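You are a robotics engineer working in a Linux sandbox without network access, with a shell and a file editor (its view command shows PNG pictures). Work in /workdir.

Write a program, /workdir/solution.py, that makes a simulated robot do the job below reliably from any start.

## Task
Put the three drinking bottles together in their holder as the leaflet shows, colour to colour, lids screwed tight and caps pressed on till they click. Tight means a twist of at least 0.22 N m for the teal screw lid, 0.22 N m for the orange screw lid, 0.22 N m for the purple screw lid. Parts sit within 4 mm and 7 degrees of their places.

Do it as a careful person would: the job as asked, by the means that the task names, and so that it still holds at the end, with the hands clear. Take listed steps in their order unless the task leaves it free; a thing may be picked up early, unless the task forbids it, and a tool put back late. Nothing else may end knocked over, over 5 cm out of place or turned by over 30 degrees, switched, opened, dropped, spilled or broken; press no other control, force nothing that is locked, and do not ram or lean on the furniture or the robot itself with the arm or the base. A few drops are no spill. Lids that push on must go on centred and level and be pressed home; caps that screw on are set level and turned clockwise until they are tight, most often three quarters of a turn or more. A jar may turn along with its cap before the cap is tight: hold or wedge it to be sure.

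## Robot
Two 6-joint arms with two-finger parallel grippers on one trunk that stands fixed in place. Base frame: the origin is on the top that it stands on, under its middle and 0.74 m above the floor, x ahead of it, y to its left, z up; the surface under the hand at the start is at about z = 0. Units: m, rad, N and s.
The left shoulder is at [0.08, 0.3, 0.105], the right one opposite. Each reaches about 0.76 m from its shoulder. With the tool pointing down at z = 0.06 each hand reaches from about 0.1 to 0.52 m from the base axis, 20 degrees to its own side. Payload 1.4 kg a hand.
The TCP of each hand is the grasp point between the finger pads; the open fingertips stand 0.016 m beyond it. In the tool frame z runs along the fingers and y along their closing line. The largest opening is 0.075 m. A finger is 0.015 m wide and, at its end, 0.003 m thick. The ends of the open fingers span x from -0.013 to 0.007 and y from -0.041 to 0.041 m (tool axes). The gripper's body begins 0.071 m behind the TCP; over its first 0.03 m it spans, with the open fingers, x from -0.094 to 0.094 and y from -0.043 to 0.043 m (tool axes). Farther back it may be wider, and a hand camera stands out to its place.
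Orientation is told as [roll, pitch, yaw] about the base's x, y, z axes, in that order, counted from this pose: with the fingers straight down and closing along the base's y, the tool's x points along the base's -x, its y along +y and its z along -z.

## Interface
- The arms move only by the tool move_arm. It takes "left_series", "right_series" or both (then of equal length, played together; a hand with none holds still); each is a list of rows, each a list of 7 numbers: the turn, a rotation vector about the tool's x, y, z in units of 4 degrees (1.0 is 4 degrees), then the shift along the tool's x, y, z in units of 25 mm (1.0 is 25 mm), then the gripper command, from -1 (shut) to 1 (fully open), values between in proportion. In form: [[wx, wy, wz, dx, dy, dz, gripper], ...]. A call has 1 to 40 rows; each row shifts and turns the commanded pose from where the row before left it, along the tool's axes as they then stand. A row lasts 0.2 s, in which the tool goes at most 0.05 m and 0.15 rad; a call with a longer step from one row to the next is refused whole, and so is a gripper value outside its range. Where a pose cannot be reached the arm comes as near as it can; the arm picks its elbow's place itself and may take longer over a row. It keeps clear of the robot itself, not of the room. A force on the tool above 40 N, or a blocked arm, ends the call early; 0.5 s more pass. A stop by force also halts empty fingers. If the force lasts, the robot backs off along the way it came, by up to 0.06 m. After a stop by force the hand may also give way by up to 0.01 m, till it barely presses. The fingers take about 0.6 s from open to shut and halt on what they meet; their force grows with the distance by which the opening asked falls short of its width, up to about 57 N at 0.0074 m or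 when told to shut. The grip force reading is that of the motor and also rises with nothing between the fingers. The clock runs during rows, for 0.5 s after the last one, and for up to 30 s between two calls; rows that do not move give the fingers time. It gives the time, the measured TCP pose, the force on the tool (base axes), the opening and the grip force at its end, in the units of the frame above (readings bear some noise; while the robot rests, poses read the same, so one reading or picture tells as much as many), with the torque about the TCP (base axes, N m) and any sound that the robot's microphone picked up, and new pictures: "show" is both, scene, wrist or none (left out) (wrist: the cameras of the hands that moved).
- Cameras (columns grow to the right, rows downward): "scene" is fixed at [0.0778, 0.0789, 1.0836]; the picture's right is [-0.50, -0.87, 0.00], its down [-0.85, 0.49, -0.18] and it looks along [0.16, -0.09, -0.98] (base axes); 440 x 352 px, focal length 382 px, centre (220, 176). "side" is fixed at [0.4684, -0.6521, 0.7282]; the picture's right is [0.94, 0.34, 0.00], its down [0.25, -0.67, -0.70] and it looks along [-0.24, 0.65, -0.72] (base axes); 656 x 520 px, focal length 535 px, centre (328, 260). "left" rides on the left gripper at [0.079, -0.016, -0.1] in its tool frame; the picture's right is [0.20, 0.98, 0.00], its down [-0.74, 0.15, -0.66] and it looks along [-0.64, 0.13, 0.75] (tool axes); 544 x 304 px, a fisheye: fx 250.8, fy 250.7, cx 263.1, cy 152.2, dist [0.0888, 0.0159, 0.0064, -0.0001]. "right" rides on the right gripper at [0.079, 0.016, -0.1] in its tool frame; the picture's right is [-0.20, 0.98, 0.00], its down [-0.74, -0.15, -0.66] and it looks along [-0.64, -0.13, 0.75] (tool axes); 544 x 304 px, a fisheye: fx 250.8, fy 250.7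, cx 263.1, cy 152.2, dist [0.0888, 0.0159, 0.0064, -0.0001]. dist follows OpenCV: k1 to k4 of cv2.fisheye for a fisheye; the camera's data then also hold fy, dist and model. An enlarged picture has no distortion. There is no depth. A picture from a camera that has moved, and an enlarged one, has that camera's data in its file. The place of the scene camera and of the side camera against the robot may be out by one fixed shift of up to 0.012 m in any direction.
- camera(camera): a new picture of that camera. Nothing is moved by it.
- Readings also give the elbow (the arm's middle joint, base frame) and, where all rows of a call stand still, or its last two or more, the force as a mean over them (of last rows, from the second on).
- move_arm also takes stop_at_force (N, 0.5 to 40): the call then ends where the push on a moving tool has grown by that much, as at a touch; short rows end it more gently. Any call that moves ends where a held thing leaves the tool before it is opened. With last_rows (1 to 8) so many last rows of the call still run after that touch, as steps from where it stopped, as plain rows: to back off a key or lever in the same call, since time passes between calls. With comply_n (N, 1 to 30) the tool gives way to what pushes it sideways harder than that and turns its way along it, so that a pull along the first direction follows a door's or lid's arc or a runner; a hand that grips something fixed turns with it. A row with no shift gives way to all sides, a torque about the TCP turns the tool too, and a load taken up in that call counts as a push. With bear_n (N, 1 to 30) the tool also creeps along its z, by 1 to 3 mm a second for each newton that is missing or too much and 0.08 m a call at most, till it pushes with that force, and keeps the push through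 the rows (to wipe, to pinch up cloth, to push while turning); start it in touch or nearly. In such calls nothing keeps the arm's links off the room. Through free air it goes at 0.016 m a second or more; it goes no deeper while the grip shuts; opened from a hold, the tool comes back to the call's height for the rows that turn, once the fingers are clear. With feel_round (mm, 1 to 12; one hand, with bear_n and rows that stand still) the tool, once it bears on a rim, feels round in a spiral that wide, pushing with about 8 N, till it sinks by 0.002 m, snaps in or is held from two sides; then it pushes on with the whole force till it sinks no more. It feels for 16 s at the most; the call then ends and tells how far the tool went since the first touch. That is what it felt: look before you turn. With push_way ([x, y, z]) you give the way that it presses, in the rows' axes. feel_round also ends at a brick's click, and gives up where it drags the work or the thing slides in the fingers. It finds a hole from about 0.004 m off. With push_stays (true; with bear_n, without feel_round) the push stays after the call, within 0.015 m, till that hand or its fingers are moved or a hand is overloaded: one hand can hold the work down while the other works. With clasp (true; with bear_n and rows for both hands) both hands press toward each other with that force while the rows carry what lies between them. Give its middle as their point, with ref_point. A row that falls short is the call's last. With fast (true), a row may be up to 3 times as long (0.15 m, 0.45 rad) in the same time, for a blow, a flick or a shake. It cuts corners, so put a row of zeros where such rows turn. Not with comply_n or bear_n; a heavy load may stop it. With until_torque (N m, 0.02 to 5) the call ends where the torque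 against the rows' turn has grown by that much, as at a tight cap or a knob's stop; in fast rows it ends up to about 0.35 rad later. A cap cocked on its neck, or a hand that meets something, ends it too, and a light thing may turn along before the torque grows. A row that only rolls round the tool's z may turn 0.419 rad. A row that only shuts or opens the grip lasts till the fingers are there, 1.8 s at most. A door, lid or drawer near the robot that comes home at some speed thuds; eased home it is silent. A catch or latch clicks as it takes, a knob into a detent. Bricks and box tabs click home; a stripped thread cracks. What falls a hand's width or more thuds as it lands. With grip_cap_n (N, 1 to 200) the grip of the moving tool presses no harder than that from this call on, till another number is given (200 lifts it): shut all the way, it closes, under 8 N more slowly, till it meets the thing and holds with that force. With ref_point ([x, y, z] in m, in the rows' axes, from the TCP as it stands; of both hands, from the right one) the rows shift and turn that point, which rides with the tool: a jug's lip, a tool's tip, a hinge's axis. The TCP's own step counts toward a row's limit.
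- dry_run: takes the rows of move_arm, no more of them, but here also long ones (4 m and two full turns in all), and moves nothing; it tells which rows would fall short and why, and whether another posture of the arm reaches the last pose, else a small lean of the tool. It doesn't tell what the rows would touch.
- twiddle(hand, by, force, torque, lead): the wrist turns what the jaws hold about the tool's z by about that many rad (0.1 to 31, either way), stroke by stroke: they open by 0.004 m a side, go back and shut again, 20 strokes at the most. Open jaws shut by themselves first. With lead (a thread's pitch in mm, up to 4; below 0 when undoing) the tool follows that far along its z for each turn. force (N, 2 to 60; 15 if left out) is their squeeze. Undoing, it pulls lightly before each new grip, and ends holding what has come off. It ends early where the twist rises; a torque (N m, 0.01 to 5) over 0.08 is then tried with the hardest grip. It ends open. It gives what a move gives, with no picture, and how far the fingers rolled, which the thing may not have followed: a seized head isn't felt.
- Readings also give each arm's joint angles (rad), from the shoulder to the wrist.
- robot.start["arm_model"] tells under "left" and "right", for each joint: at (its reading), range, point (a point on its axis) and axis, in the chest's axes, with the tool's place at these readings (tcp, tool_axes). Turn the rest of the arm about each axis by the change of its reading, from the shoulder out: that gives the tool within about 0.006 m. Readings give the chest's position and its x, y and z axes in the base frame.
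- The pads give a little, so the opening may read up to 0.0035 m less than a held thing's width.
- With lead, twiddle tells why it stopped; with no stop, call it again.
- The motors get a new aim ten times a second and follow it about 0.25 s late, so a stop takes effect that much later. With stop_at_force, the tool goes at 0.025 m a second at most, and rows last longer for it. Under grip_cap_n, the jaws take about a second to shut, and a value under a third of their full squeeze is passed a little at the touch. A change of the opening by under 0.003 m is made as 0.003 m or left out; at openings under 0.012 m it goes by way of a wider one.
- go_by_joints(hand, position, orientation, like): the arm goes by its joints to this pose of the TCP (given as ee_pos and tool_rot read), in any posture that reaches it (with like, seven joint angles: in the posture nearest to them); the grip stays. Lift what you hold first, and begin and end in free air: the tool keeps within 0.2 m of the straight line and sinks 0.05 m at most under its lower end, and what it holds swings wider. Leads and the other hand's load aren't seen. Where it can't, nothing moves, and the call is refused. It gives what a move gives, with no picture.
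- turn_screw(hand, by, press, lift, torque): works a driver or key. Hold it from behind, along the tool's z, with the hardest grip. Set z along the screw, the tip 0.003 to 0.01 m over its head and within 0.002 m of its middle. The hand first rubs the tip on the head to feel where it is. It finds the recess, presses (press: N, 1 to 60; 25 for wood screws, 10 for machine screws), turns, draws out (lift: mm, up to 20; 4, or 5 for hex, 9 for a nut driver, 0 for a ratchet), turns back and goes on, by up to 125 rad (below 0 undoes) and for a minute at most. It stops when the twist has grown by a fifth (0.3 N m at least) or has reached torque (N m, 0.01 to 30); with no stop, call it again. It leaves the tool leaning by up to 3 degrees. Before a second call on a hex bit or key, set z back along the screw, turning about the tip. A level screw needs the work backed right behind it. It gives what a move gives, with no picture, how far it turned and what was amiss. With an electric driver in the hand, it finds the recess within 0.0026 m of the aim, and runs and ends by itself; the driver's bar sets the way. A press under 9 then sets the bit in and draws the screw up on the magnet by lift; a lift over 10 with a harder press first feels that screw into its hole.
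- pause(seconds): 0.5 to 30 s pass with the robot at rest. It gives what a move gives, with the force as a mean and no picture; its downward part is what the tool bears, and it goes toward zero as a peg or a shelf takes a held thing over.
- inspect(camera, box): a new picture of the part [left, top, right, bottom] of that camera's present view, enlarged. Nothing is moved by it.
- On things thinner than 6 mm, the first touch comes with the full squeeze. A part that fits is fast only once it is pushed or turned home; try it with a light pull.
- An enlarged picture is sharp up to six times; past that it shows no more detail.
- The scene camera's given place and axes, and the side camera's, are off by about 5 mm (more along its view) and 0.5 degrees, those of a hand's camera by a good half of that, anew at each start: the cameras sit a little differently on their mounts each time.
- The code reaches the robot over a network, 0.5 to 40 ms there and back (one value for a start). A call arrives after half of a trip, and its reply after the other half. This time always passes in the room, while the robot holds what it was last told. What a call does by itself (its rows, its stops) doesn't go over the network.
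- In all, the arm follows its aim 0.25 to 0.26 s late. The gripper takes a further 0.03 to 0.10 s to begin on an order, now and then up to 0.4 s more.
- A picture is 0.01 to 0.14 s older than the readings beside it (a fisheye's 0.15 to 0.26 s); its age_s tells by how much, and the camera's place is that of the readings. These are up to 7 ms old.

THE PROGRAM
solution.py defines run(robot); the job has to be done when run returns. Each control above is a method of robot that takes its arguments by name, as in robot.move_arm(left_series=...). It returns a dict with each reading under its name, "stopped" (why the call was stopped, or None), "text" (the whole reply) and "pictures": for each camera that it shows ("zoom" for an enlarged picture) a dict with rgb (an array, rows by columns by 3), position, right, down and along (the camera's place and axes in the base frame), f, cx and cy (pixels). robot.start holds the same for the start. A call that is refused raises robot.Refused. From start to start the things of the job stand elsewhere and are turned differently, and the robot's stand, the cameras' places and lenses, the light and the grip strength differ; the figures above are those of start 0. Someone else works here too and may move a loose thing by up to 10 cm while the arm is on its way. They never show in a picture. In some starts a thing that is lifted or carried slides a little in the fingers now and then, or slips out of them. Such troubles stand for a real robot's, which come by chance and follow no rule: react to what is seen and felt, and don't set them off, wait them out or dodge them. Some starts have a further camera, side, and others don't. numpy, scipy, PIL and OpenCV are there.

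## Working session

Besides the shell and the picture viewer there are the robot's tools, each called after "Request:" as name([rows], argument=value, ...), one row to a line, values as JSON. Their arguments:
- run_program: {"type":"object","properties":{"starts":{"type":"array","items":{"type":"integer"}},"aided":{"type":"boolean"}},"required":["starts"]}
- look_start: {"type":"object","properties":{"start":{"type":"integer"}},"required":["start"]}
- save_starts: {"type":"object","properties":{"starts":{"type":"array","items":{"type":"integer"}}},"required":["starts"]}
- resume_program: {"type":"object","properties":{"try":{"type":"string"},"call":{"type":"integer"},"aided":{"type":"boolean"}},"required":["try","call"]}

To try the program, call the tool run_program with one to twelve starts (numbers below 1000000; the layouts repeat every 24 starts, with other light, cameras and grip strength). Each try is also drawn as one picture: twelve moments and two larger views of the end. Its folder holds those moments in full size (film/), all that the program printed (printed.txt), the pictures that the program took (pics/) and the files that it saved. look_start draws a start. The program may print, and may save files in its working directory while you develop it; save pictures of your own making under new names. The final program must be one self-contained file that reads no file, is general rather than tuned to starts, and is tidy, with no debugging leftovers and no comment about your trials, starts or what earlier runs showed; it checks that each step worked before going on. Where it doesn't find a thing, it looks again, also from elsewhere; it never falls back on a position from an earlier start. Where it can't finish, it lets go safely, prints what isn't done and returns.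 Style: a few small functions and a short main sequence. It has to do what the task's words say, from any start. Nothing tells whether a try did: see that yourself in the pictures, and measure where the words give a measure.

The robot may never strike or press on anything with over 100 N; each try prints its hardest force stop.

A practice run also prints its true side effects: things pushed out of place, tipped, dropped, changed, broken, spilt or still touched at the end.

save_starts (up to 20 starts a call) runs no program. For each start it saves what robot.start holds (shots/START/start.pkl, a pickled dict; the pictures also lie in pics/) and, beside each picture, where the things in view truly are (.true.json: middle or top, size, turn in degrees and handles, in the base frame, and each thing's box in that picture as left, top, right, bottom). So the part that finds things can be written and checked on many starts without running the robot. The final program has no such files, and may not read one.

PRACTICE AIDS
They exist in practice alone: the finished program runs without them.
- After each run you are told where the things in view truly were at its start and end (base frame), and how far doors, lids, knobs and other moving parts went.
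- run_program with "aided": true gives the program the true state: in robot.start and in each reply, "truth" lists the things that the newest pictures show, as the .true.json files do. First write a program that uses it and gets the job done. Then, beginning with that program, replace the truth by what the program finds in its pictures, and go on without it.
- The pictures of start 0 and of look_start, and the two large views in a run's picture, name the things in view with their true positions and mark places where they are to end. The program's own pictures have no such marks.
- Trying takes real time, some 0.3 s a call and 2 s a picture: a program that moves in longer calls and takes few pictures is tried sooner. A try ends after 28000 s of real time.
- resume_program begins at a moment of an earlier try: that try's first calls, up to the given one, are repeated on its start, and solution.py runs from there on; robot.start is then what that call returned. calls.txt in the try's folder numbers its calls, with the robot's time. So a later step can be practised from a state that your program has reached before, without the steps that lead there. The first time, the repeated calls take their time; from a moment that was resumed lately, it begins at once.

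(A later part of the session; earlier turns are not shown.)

View /workdir/view/m.png

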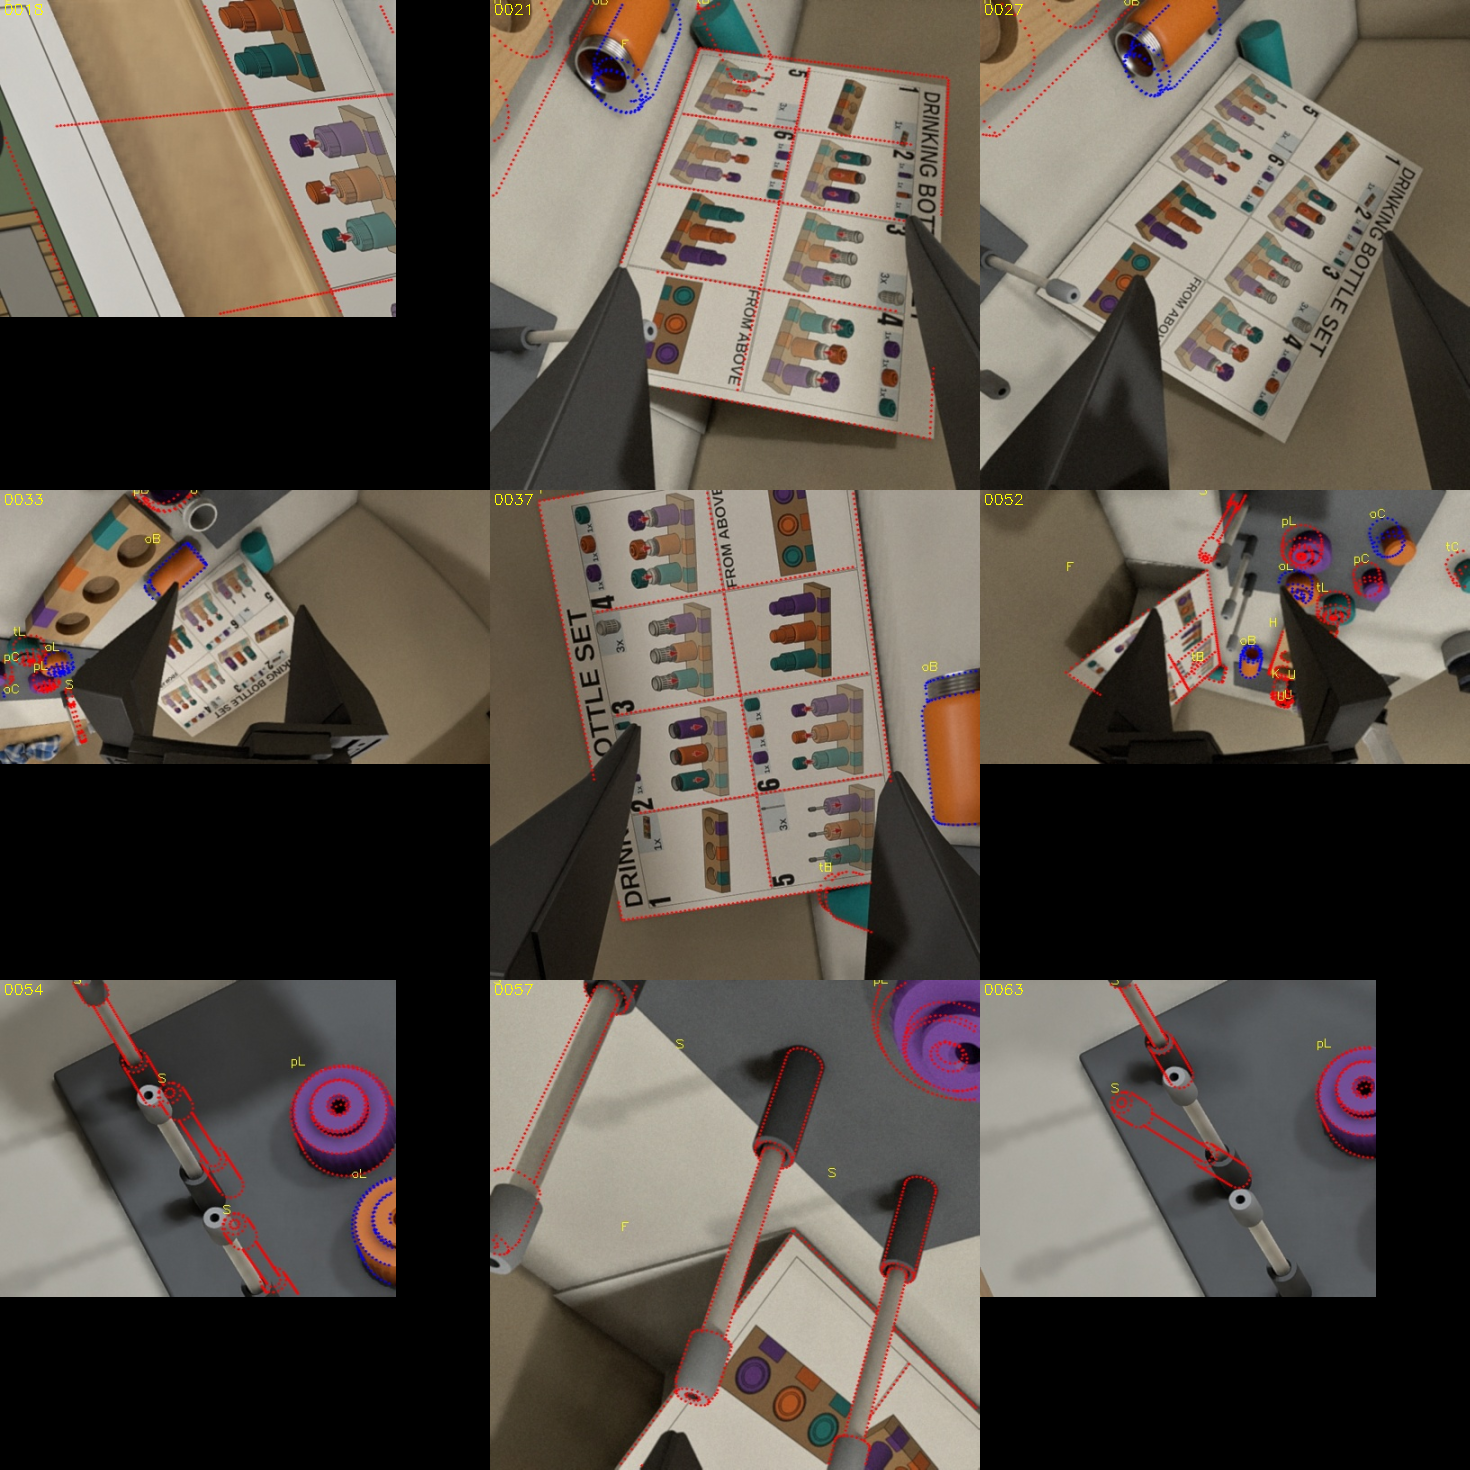

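```bash
cd /workdir && wc -l src/*.py dev/harness.py && cat src/p1_geometry.py src/p2_shapes.py
```

```text
  170 src/p1_geometry.py
  192 src/p2_shapes.py
  210 src/p3_arm.py
  349 src/p4_vision.py
   66 src/p5_plan.py
  161 src/p6_world.py
  119 src/p7_grasp.py
  244 src/p8_skills.py
  100 src/p9_main.py
   59 dev/harness.py
 1670 total
"""Put three drinking bottles together in their holder.

Outline models of the parts are fitted to the pictures. One Kalman filter keeps the places of the parts
together with the errors of the arms and cameras, so every look also calibrates the robot. Grasps and paths
are searched against that model, and every step is looked at before the next one begins.
Units are m, rad and N; poses are 4 x 4 matrices, and a part's z axis runs from its foot to its top.
"""
import collections
import contextlib
import functools
import itertools

import cv2
import numpy as np
from numpy.linalg import inv, norm, solve
from scipy.spatial.distance import cdist
from scipy.spatial.transform import Rotation

X, Y, Z = np.eye(3)
MM, DEG = 1e-3, np.pi / 180


class Trouble(Exception):
    """A step did not work out; the caller looks again and tries anew."""


# ---------------------------------------------------------------------------------------------- geometry

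def unit(v):
    return v / (norm(v, axis=-1, keepdims=True) + 1e-12)


def pose(shift=(0, 0, 0), turn=(0, 0, 0)):
    """Poses from shifts and rotation vectors."""
    shift, turn = np.broadcast_arrays(np.array(shift, float), np.array(turn, float))
    T = np.zeros(shift.shape[:-1] + (4, 4))
    T[..., :3, :3] = Rotation.from_rotvec(turn.reshape(-1, 3).copy()).as_matrix().reshape(shift.shape + (3,))
    T[..., :3, 3], T[..., 3, 3] = shift, 1
    return T


def spin(axis, angle):
    return pose(turn=np.multiply.outer(angle, axis))


def slide(axis, length):
    return pose(np.multiply.outer(length, axis))


def step_between(a, b):
    """Shift and rotation vector, in a's axes, that lead from pose a to pose b."""
    T = inv(a) @ b
    return np.r_[T[:3, 3], Rotation.from_matrix(T[:3, :3]).as_rotvec()]


def stepped(T, step):
    return T @ pose(step[..., :3], step[..., 3:])


def carry(T, points):
    return points @ T[..., :3, :3].swapaxes(-1, -2) + T[..., None, :3, 3]


def adjoint(T):
    R = T[:3, :3]
    return np.block([[R, np.cross(T[:3, 3], R, axis=0)], [np.zeros((3, 3)), R]])


def spun_like(T, like):
    """Pose T, spun about its own z axis so that it is turned as nearly as can be like another."""
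    R = T[:3, :3].T @ like[:3, :3]
    return T @ spin(Z, np.arctan2(R[1, 0] - R[0, 1], R[0, 0] + R[1, 1]))


def angle_between(a, b):
    return np.arccos(np.clip((unit(a) * unit(b)).sum(-1), -1, 1))


def grid(*axes):
    return np.stack(np.meshgrid(*axes, indexing="ij"), -1).reshape(-1, len(axes))


def spread(shift, turn):
    """Standard deviations of a pose, given in mm and degrees."""
    return np.r_[np.ones(3) * shift * MM, np.ones(3) * turn * DEG]


def around(count):
    return (np.arange(count) + 0.5) * 2 * np.pi / count


def radial(angle):
    return np.stack([np.cos(angle), np.sin(angle), np.zeros_like(angle)], -1)


# ---------------------------------------------------------------------------------------------- belief

class Belief:
    """Joint covariance of the small errors of all frames, six numbers each."""

    def __init__(self):
        self.frames, self.P = [], np.zeros((0, 0))

    def add(self, frame):
        self.frames.append(frame)
        self.P = np.pad(self.P, (0, 6))
        return slice(len(self.P) - 6, len(self.P))

    def update(self, H, information, pull):
        """Kalman step in information form for a measurement of H times the errors."""
        gain = self.P @ H.T @ inv(np.eye(len(H)) + information @ H @ self.P @ H.T)
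        self.P -= gain @ information @ H @ self.P
        self.P = (self.P + self.P.T) / 2
        for frame, step in zip(self.frames, (gain @ pull).reshape(-1, 6)):
            frame.correct(step)

    def measure(self, H, value, sigma):
        self.update(H, np.diag(sigma ** -2.0), value / sigma ** 2)


class Frame:
    """An uncertain pose that rides on a parent frame, or on the table if it has none."""

    def __init__(self, belief, local, sigma, parent=None):
        self.belief, self.local, self.parent = belief, local, parent
        self.slot = belief.add(self)
        self.loosen(sigma)

    def pose(self):
        return self.parent.pose() @ self.local if self.parent else self.local

    def rides_on(self, frame):
        return self.parent is frame or self.parent is not None and self.parent.rides_on(frame)

    def correct(self, step):
        self.local = stepped(self.local, step)

    def own_jacobian(self):
        return adjoint(self.pose())

    def jacobian(self):
        """How the frame moves, as a twist in base axes, with each error in the belief."""
        J = self.parent.jacobian() if self.parent else np.zeros((6, len(self.belief.P)))
        J[:, self.slot] += self.own_jacobian()
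        return J

    def jacobian_against(self, other):
        return adjoint(inv(self.pose())) @ (self.jacobian() - (other.jacobian() if other else 0))

    def loosen(self, sigma, keep=1.0):
        P = self.belief.P
        P[self.slot] *= keep
        P[:, self.slot] *= keep
        P[self.slot, self.slot] += np.diag(sigma ** 2)

    def loosen_in(self, axes, sigma):
        """Add doubt that is given in the axes of another pose."""
        A = adjoint(inv(self.pose()) @ axes)
        self.belief.P[self.slot, self.slot] += A * sigma ** 2 @ A.T

    def attach(self, parent):
        """Ride on another frame from now on, without moving."""
        F = np.eye(len(self.belief.P))
        F[self.slot] = self.jacobian_against(parent)
        self.belief.P = F @ self.belief.P @ F.T
        self.local, self.parent = inv(parent.pose()) @ self.pose() if parent else self.pose(), parent

    def reset(self, local, sigma, parent=None):
        self.local, self.parent = local, parent
        self.loosen(sigma, keep=0)

# ---------------------------------------------------------------------------------------------- shapes

class Shape:
    """A solid in its own axes. Its marks are surface points by paint, where None is the part's own paint."""

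    def hides(self, points, eye):
        """Which of the points this solid hides from the eye."""
        way = unit(eye - points)
        along = ((self.middle - points) * way).sum(1)
        half = np.sqrt(np.maximum(self.reach ** 2 + along ** 2 - ((self.middle - points) ** 2).sum(1), 0))
        first, last = np.maximum(along - half, 0.5 * MM), np.minimum(along + half, norm(eye - points, axis=1))
        hidden = (half > 0) & (last > first)
        depth = first[hidden, None] + (last - first)[hidden, None] * np.linspace(0, 1, 48) ** 1.5
        samples = points[hidden, None] + way[hidden, None] * depth[..., None]
        hidden[hidden] = (self.distance(samples) < -0.3 * MM).any(1)
        return hidden


class Turned(Shape):
    """A round part. Its profile lists radius and height in mm, and whether a crease shows there."""
    CELL = 0.25 * MM

    def __init__(self, profile, rings, **other_rings):
        profile = np.array(profile, float)
        self.corners, self.creased = profile[:, :2] * MM, profile[:, 2] > 0
        self.marks = {paint: np.vstack([r * radial(around(12)) + h * Z for r, h in group]) * MM
                      for paint, group in {None: rings, **other_rings}.items()}
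        self.sides = np.roll(self.corners, -1, 0) - self.corners
        self.normals = unit(self.sides[:, ::-1] * [1, -1])
        self.radius, self.height = self.corners.max(0)
        self.middle, self.reach = Z * self.height / 2, np.hypot(self.radius, self.height / 2)
        solid = np.zeros((int(self.height / self.CELL) + 200, int(self.radius / self.CELL) + 100), np.uint8)
        cv2.fillPoly(solid, [np.round((self.corners / self.CELL + [-0.5, 99.5]) * 8).astype(np.int32)], 1, shift=3)
        outside, inside = (cv2.distanceTransform(m, cv2.DIST_L2, 5) for m in (1 - solid, solid))
        self.field = (outside - inside + solid) * self.CELL

    def distance(self, points):
        row, column = points[..., 2] / self.CELL + 100, np.hypot(points[..., 0], points[..., 1]) / self.CELL
        i, j = np.clip(row, 0, len(self.field) - 1), np.minimum(column, self.field.shape[1] - 1)
        return self.field[i.astype(int), j.astype(int)] + np.hypot(row - i, column - j) * self.CELL

    def bulk(self, points):
        """Roughly the distance from the part, were it solid."""
        return np.maximum(norm(points[:, :2], axis=1) - self.radius, np.abs(points[:, 2] - self.height / 2) - self.height / 2)

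    def edges(self, eye, spacing):
        """Points, directions and group numbers of the outlines and creases that the eye sees."""
        out, facing, rows = np.hypot(*eye[:2]), np.arctan2(eye[1], eye[0]), []
        for k, ((r, h), side, normal) in enumerate(zip(self.corners, self.sides, self.normals)):
            if r > 0:
                angle = around(max(10, int(2 * np.pi * r / spacing)))
                sight = np.c_[out * np.cos(angle) - r, np.full(len(angle), eye[2] - h)]
                below, above = sight @ self.normals[k - 1] > 0, sight @ normal > 0
                rows += [(r, h, a, 0, 1, 0, k) for a in angle[(below != above) | (below & self.creased[k])]]
            count = int(norm(side) / spacing + 0.3)
            grazing = (normal[0] * r - normal[1] * (eye[2] - h)) / (normal[0] * out + 1e-9)
            if normal[0] > 0.3 and abs(grazing) < 0.98:
                rows += [(*(r, h) + side * (i + 0.5) / count, way * np.arccos(grazing), way * side[0], 0,
                          way * side[1], k + 50) for i in range(count) for way in (1, -1)]
        r, h, angle, outward, along, upward, group = np.array(rows).T[..., None]
        spoke = radial(angle[:, 0] + facing)
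        points = spoke * r + Z * h
        seen = ~self.hides(points, eye)
        return points[seen], unit(spoke * outward + np.cross(Z, spoke) * along + Z * upward)[seen], group[seen, 0]

    def hull(self):
        """Balls that stand for the part while it is carried."""
        heights = np.linspace(3 * MM, self.height - 3 * MM, int(self.height / 0.015) + 2)
        ring = radial(around(int(self.radius / 0.0025) + 1)) * (self.radius - 3 * MM)
        points = (ring + heights[:, None, None] * Z).reshape(-1, 3)
        return np.c_[points, np.full(len(points), 3 * MM)]


class Block(Shape):
    """A box that stands on its origin, with more lines (lists of points) drawn on it."""

    def __init__(self, size, lines, marks, **other_marks):
        self.half, self.marks = np.array(size) / 2, {None: marks, **other_marks}
        self.middle, self.reach, self.radius = Z * self.half[2], norm(self.half), self.half[0]
        top = rectangle(0, 0, *self.half[:2], size[2])
        self.lines = [top, *lines] + [np.array([corner, corner * [1, 1, 0]]) for corner in top[:4]]

    def distance(self, points):
        beyond = np.abs(points - self.middle) - self.half
        return norm(np.maximum(beyond, 0), axis=-1) + np.minimum(beyond.max(-1), 0)

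    bulk = distance

    def hull(self):
        return np.c_[self.middle + self.half * grid(*[(-1, 1)] * 3), np.zeros(8)]

    def edges(self, eye, spacing):
        rows = []
        for k, line in enumerate(self.lines):
            run = np.r_[0, np.cumsum(norm(np.diff(line, axis=0), axis=1))]
            at = np.arange(spacing / 2, run[-1], spacing)
            here, ahead = (np.stack([np.interp(at + d, run, c) for c in line.T], 1) for d in (0, 1e-5))
            rows.append(np.c_[here, unit(ahead - here), np.full(len(at), k)])
        rows = np.vstack(rows)
        rows = rows[~self.hides(rows[:, :3], eye)]
        return rows[:, :3], rows[:, 3:6], rows[:, 6]


def rectangle(x, y, half_x, half_y, z):
    return [x, y, z] + np.array([(1, 1, 0), (-1, 1, 0), (-1, -1, 0), (1, -1, 0), (1, 1, 0)]) * [half_x, half_y, 0]


def circle(x, y, radius, z):
    return [x, y, z] + radius * radial(np.linspace(0, 2 * np.pi, 73))


COLOURS = ("teal", "orange", "purple")
POCKETS = {colour: np.array([0.0085, y, 0]) for colour, y in zip(COLOURS, (0.087, 0, -0.087))}
SHAPES = {
    "bottle": Turned([(0, 0, 0), (26.7, 0, 1), (29, 2.5, 0), (29, 91, 0), (27.5, 95, 0), (25.3, 97.7, 0),
                      (23.7, 99.3, 1), (23.7, 112.5, 0), (23.1, 114, 1), (21.7, 114, 1), (21.7, 99, 0), (26, 94, 0),
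                      (26, 4, 0), (0, 4, 0)], [(29, 10), (29, 35), (29, 60), (29, 85), (27.5, 95), (15, 0), (15, 4)]),
    "basket": Turned([(0, 0, 0), (9, 0, 1), (20.3, 14, 1), (20.3, 62, 0), (23.8, 62, 1), (23.8, 64.5, 1),
                      (20.4, 64.5, 1), (20.4, 74, 1), (17.8, 74, 1), (17.8, 15, 0), (8, 3, 0), (0, 3, 0)],
                     [(15, 7), (20.3, 17), (20.3, 38), (20.3, 58), (22, 64.5), (19.1, 74)]),
    "lid": Turned([(24.5, 0, 1), (28.4, 0, 1), (28.5, 25.4, 0), (26.1, 29, 1), (16, 29, 1), (16, 35, 1), (15, 36, 1),
                   (6.3, 36, 1), (4.5, 34.2, 1), (4.5, 26, 1), (24.5, 26, 0)],
                  [(28.5, 8), (28.5, 20), (22, 29), (11, 36), (15, 26)]),
    "straw": Turned([(0, 0, 0), (3, 0, 0), (4, 3, 0), (4, 128, 0), (7, 128, 1), (7, 145.5, 0), (5.5, 150, 1),
                     (2.4, 150, 1), (2.4, 140, 0), (0, 140, 0)], [(4, 70), (4, 90), (4, 110)]),
    "sleeved straw": Turned([(0, 0, 0), (7, 0, 1), (7, 46, 1), (4, 46, 1), (4, 128, 0), (7, 128, 1), (7, 145.5, 0),
                             (5.5, 150, 1), (2.4, 150, 1), (2.4, 140, 0), (0, 140, 0)],
                            [(4, 70), (4, 90), (4, 110)], dark=[(7, 15), (7, 35)]),
    "sleeve": Turned([(0, 0, 0), (7, 0, 1), (7, 46, 1), (4.7, 46, 1), (4.7, 1, 0), (0, 1, 0)], [(7, 15), (7, 35)]),
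    "cap": Turned([(16.3, 0, 1), (19.5, 0, 1), (19.5, 32, 1), (16, 36, 1), (0, 36, 0), (0, 33, 0), (16.3, 33, 0)],
                  [(19.5, 8), (19.5, 24), (11, 36), (8, 33)]),
    "cup": Turned([(0, 0, 0), (24, 0, 1), (24, 42, 1), (21.5, 42, 1), (21.5, 1, 0), (0, 1, 0)], [(24, 20), (22.7, 42), (21.5, 30)]),
    "holder": Block((0.104, 0.27, 0.034), [circle(x, y, 0.03, 0.034) for x, y, _ in POCKETS.values()]
                    + [rectangle(-0.0405, y, 0.0115, 0.0215, 0.034)[[3, 0, 1]] for _, y, _ in POCKETS.values()],
                    grid((-0.04, 0, 0.042), (-0.125, -0.043, 0.043, 0.125), [0.034]),
                    **{colour: grid((-0.046, -0.035), (y - 0.013, y, y + 0.013), [0.034])
                       for colour, (_, y, _) in POCKETS.items()}),
    "leaflet": Block((0.303, 0.427, 0.002), [grid((-0.144, 0.119), [y], [0.002]) for y in (-0.1025, 0, 0.1025)]
                     + [grid([-0.0125], (-0.205, 0.205), [0.002])],
                     grid((-0.13, -0.03, 0.05), np.linspace(-0.2, 0.2, 5), [0.002])),
}

# In the leaflet's order: what each part sits on and how high over that one's foot. Then how far over this
# place the part is still clear of everything, where the close fit begins, where the fingers leave it, and
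# how far off centre it may come in.
Seat = collections.namedtuple("Seat", "on height clear fit leave play")
SEATS = {"bottle": Seat("holder", 0.008, 0.026, 0.026, 0, 0.001),
         "basket": Seat("bottle", 0.052, 0.062, 0.058, 0.016, 0.002),
         "lid": Seat("bottle", 0.103, 0.023, 0.0135, 0.009, 0.0008),
         "straw": Seat("lid", -0.092, 0.128, 0.128, 0, 0.0008),
         "cap": Seat("lid", 0.029, 0.029, 0.007, 0.001, 0.001)}


class Thing(Frame):
    """Something on the table. It is no obstacle and hides nothing until it has been found."""

    def __init__(self, belief, kind, colour=None):
        super().__init__(belief, pose(), spread(0, 0))
        self.kind, self.colour, self.shape = kind, colour, SHAPES["sleeved straw" if kind == "straw" else kind]
        self.name = f"{colour} {kind}" if colour else kind
        self.paint = colour or {"holder": "wood", "cup": "dark", "sleeve": "dark"}.get(kind, "white")
        self.found, self.trust, self.looks, self.mishaps = False, 0, 0, 0

    def middle(self):
        return carry(self.pose(), self.shape.middle[None])[0]

    def hull(self):
        return carry(self.pose(), self.shape.hull()[:, :3])

    def doubt(self):
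        """Allow that it, or what it stands in, has been moved."""
        if isinstance(self.parent, Thing):
            return self.parent.doubt()
        self.trust, self.looks = min(self.trust, 0.1), 0
        self.loosen_in(pose(self.middle()), spread([10, 10, 1], [1, 1, 5]))


class Place:
    """Where a part of one kind belongs at the bottle of one colour, once the place before it is done."""

    def __init__(self, kind, colour, seat, before):
        self.colour, self.name, self.seat, self.before = colour, f"{kind} ({colour})", seat, before
        self.local = pose(POCKETS[colour] * (kind == "bottle") + SEATS[kind].height * Z)
        self.part, self.done = None, False

    def pose(self, above=0):
        return self.seat.pose() @ self.local @ slide(Z, above)

    def is_open(self):
        return not self.done and (self.before is None or self.before.done)
```

```bash
cd /workdir && cat src/p3_arm.py
```

```text
# ---------------------------------------------------------------------------------------------- arms

UPPER_ARM, FOREARM, FOREARM_BEND, WRIST = 0.264, 0.2523, 0.2402, 0.074
TOOL = np.array([0.044, 0, 0.1663])
LINKS = [(np.zeros(3), Z), (0.02 * X, Y), (UPPER_ARM * Z, Y),
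         (FOREARM * (np.cos(FOREARM_BEND) * Z - np.sin(FOREARM_BEND) * X), Y), (WRIST * Z, X), (np.zeros(3), Z)]
LOWEST = np.array([-2.4, -1.45, 0.45, -1.45, -1.3, -2.0])
HIGHEST = np.array([2.4, 1.95, 2.9, 1.5, 1.3, 2.0])
STIFFNESS = np.array([80, 80, 80, 10, 10, 10])
HOME = np.array([0, 0.45, 1.31, 1.4, 0, 0])
DOWN = spin(Y, np.pi)
WIDE, MOST_GIVE = 0.075, 0.125
PLAY = spread(0.7, 0.2)
# Balls (x, y, z, radius) for the scene camera's pole and the feet of the arms.
POLE = np.array([(0, 0, 0, 0.055), (0, 0, 0.05, 0.05)] + [(-z / 3, 0, z, 0.03) for z in np.arange(0.09, 0.7, 0.04)])
FEET = np.array([(0.06, y, z, 0.042) for y in (-0.3, 0.3) for z in (0.02, 0.06, 0.1)])
POSTS = np.vstack([POLE, FEET])


def finger_balls():
    """Balls (x, y, z, radius in the tool's axes) that fill one finger, its pad at y = 0."""
    balls = []
    for z in (13.5, 9, 4, -2, -9, -17, -26, -36, -47, -59):
        radius = np.interp(z, (-62, 0, 16), (13.5, 3.8, 2))
        back = np.interp(z, (-58, -40, -20, 0, 15), (-94, -50, -28, -14, -6))
        across = np.linspace(6 - radius, back + radius, int((6 - back - 2 * radius) / (1.6 * radius)) + 2)
        balls += [(x, radius, z, radius) for x in across]
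    return np.array(balls) * MM


def link_balls(side):
    """For each frame of the arm from the shoulder on, the balls that ride on it."""
    upper = [(0, 0, z, 42) for z in (70, 120, 170, 220, 264)]
    fore = [(-x, 0, z, 38) for x, z in ((55, 30), (60, 80), (60, 130), (60, 180), (60, 240))]
    wrist = [(0, 0, 35, 36), (-45, 0, 74, 38), (-75, 0, 74, 38)]
    hand = [(x, y, -81, 15) for x in (-84, -64, -44, -24, -4) for y in (-32, -11, 11, 32)]
    hand += [(-84, 0, -108, 24)] + [(-44, 0, z, 33) for z in (-112, -140, -168)]
    hand += [(88, -17 * side, -111, 21)] + [(x, -10 * side, -131 + x / 5, 11) for x in (0, 20, 40, 60)]
    return [(frame, np.array(balls) * MM) for frame, balls in ((1, upper), (2, fore), (3, wrist), (6, hand))]


FINGER = finger_balls()


def frame_of(picture):
    T = pose(picture["position"])
    T[:3, :3] = Rotation.from_matrix(np.array([picture["right"], picture["down"], picture["along"]]).T).as_matrix()
    return T


class Arm(Frame):
    """One arm. Its six errors are those of the joint readings; the tool and the camera ride on it."""

    def __init__(self, belief, robot, name):
        self.robot, self.name, self.side = robot, name, 1 if name == "left" else -1
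        self.foot = np.array([0.06, 0.3 * self.side, 0.105])
        self.links, self.load, self.sounds, self.gape = link_balls(self.side), None, "", WIDE
        self.q, self.offset, self.parked = HOME, np.zeros(6), np.array([1.3 * self.side, -0.65, 1.75, 1.4, 0, 0])
        super().__init__(belief, None, np.array([0.6, 0.6, 0.6, 2.6, 2.6, 2.6]) * DEG,
                         Frame(belief, pose(), spread(20, 0)))
        self.tool = Frame(belief, pose(), PLAY, self)
        belief.measure(self.jacobian_against(None)[:3], np.zeros(3), np.full(3, 1.5 * MM))
        self.read(robot.start)
        self.opening, self.aim = min(self.width, WIDE), self.reading
        self.mount = inv(self.reading) @ frame_of(robot.start["pictures"][name])
        self.camera = Frame(belief, self.mount, spread(2.5, 0.3), self.tool)

    def frames(self, q):
        T, frames = pose(self.foot), []
        for k, (shift, axis) in enumerate(LINKS):
            T = T @ pose(shift, q[..., k, None] * axis)
            frames.append(T)
        return frames + [T @ pose(TOOL)]

    def inverse(self, T):
        """Joint angles of the ideal arm for tool poses; NaN where it is too short."""
        x, y, z = np.moveaxis(T[..., :3, 3] - T[..., :3, :3] @ TOOL - self.foot, -1, 0)
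        swing = np.arctan2(y, x)
        M = spin(Z, -swing) @ T
        pitch = np.arctan2(M[..., 0, 2], M[..., 2, 2]) % (2 * np.pi)
        out, up = np.hypot(x, y) - 0.02 - WRIST * np.sin(pitch), z - WRIST * np.cos(pitch)
        cosine = (out ** 2 + up ** 2 - UPPER_ARM ** 2 - FOREARM ** 2) / (2 * UPPER_ARM * FOREARM)
        bend = np.arccos(np.where(np.abs(cosine) <= 1, cosine, np.nan))
        shoulder = np.arctan2(out, up) - np.arctan2(FOREARM * np.sin(bend), UPPER_ARM + FOREARM * cosine)
        return np.stack([swing, shoulder, bend + FOREARM_BEND, pitch - shoulder - bend - FOREARM_BEND,
                         -np.arcsin(np.clip(M[..., 1, 2], -1, 1)), np.arctan2(M[..., 1, 0], M[..., 1, 1])], -1)

    def joints_for(self, T):
        """The joint readings at which the tool truly stands at these poses."""
        return self.inverse(inv(self.parent.local) @ T @ inv(self.tool.local)) - self.offset

    def tool_at(self, q):
        return self.parent.local @ self.frames(q + self.offset)[-1] @ self.tool.local

    def pose(self):
        return self.parent.local @ self.frames(self.q + self.offset)[-1]

    def correct(self, step):
        self.offset = self.offset + step

    def own_jacobian(self):
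        frames = self.frames(self.q + self.offset)
        return np.stack([adjoint(self.parent.local @ T)[:, 3:] @ axis for T, (_, axis) in zip(frames, LINKS)], 1)

    def settle_at(self, q):
        """Take new joint angles; what was learnt of the play at the old ones fades."""
        keep = np.exp(-norm(q - self.q) / 0.7)
        self.tool.local = stepped(pose(), keep * step_between(pose(), self.tool.local))
        self.tool.loosen(PLAY * np.sqrt(1 - keep ** 2), keep)
        self.q = q

    def read(self, reply):
        self.reply, self.width = reply, reply[f"{self.name}_grip_width"]
        self.sounds += str(reply.get("heard", ""))
        turned = Rotation.from_euler("xyz", reply[f"{self.name}_tool_rot"]).as_rotvec()
        self.reading = pose(reply[f"{self.name}_ee_pos"], turned) @ DOWN
        self.settle_at(self.inverse(self.reading))

    def balls(self, q, width, load=None):
        """Centres and radii of the balls that fill the arm; a load is a shape and its pose in the tool."""
        finger = FINGER + [0, width / 2, 0, 0]
        parts = self.links + [(6, finger), (6, finger * [1, -1, 1, 1])]
        if load:
            hull = load[0].hull()
            parts.append((6, np.c_[carry(load[1], hull[:, :3]), hull[:, 3]]))
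        frames = self.frames(q + self.offset)
        frames[6] = frames[6] @ self.tool.local
        centres = [carry(self.parent.local @ frames[k], balls[:, :3]) for k, balls in parts]
        return np.concatenate(centres, -2), np.concatenate([balls[:, 3] for _, balls in parts])

    def carried(self):
        return self.load and (self.load.shape, self.load.local)

    def strained(self, q, push):
        """The aim at which the springy joints, held at q, push with this force and torque (base axes)."""
        frames = self.frames(q + self.offset)
        axes = np.stack([T[..., :3, :3] @ axis for T, (_, axis) in zip(frames, LINKS)], -2)
        arms = np.stack([frames[-1][..., :3, 3] - T[..., :3, 3] for T in frames[:-1]], -2)
        return q + (np.cross(axes, arms) @ push[:3] + axes @ push[3:]) / STIFFNESS

    def follow(self, path, rest=1, push=None):
        """Move through these joint angles and then stand still for some rows.

        In touch with something, push is the force and torque to keep up on the way. In free air it is None,
        and the move makes up for the lag that the joints' friction and the load have left.
        """
        if push is not None:
            path = [self.strained(q, push) for q in path]
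        poses, rows = [self.aim] + [self.frames(q)[-1] for q in path], []
        for a, b in zip(poses, poses[1:]):
            step = step_between(a, b)
            count = int(max(norm(step[:3]) / 0.048, norm(step[3:]) / 0.145)) + 1
            between = stepped(a, np.linspace(0, 1, count + 1)[:, None] * step)
            rows += [step_between(c, d) for c, d in zip(between, between[1:])]
        rows = [[*row[3:] / (4 * DEG), *row[:3] / 0.025, 2 * self.opening / WIDE - 1]
                for row in rows + [np.zeros(6)] * rest]
        for k in range(0, len(rows), 40):
            self.read(self.robot.move_arm(**{f"{self.name}_series": np.array(rows[k:k + 40]).tolist()}))
            if self.reply["stopped"]:
                break
        self.aim = self.reading if push is None or self.reply["stopped"] else poses[-1]
        if push is None and norm(step_between(self.reading, poses[-1])[:3]) > 0.025:
            return self.reply["stopped"] or "it fell short"
        return self.reply["stopped"]

    def sweep(self, a, b, spacing):
        """Joint angles from a to b, at which the tool is about that far apart."""
        frames = self.frames(np.linspace(a, b, 5))[-1]
        steps = np.array([step_between(c, d) for c, d in zip(frames, frames[1:])])
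        length = np.maximum(norm(steps[:, :3], axis=1), norm(steps[:, 3:], axis=1) / 3).max() * 4
        return np.linspace(a, b, int(length / spacing) + 2)[1:]

    def glide(self, goal, spacing=0.02, push=None):
        """Move the tool along a straight line to a true pose."""
        start = self.tool.pose()
        step = step_between(start, goal)
        count = int(max(norm(step[:3]), norm(step[3:]) / 3) / spacing) + 1
        path = self.joints_for(stepped(start, np.linspace(0, 1, count + 1)[1:, None] * step))
        if not np.all(slack(path) > -0.05):
            raise Trouble(f"the {self.name} arm cannot follow a straight line")
        return self.follow(path, push=push)

    def settle_on(self, goal):
        """Correct what is left of a move, till the tool is close to a true pose."""
        for _ in range(3):
            if norm(step_between(self.tool.pose(), goal)[:3]) > 1.8 * MM:
                self.glide(goal)
        if norm(step_between(self.tool.pose(), goal)[:3]) > 6 * MM:
            raise Trouble(f"the {self.name} hand does not get to its aim")

    def set_fingers(self, opening):
        self.opening, self.gape = opening, opening or self.gape
        self.follow([], push=downward(0))

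    def give(self, q, force):
        """How far the aim must lie from the tool for a downward push, as a share of what the arm allows."""
        aim = self.strained(q, downward(force))
        give = norm(self.tool_at(aim)[..., :3, 3] - self.tool_at(q)[..., :3, 3], axis=-1) / MOST_GIVE
        return np.where(slack(aim) > -0.05, give, np.inf)


def downward(force):
    return np.r_[-force * Z, 0, 0, 0]


def slack(q):
    """How far joint angles are from their limits; negative beyond them or out of reach."""
    return np.nan_to_num(np.minimum(q - LOWEST, HIGHEST - q).min(-1), nan=-1)
```

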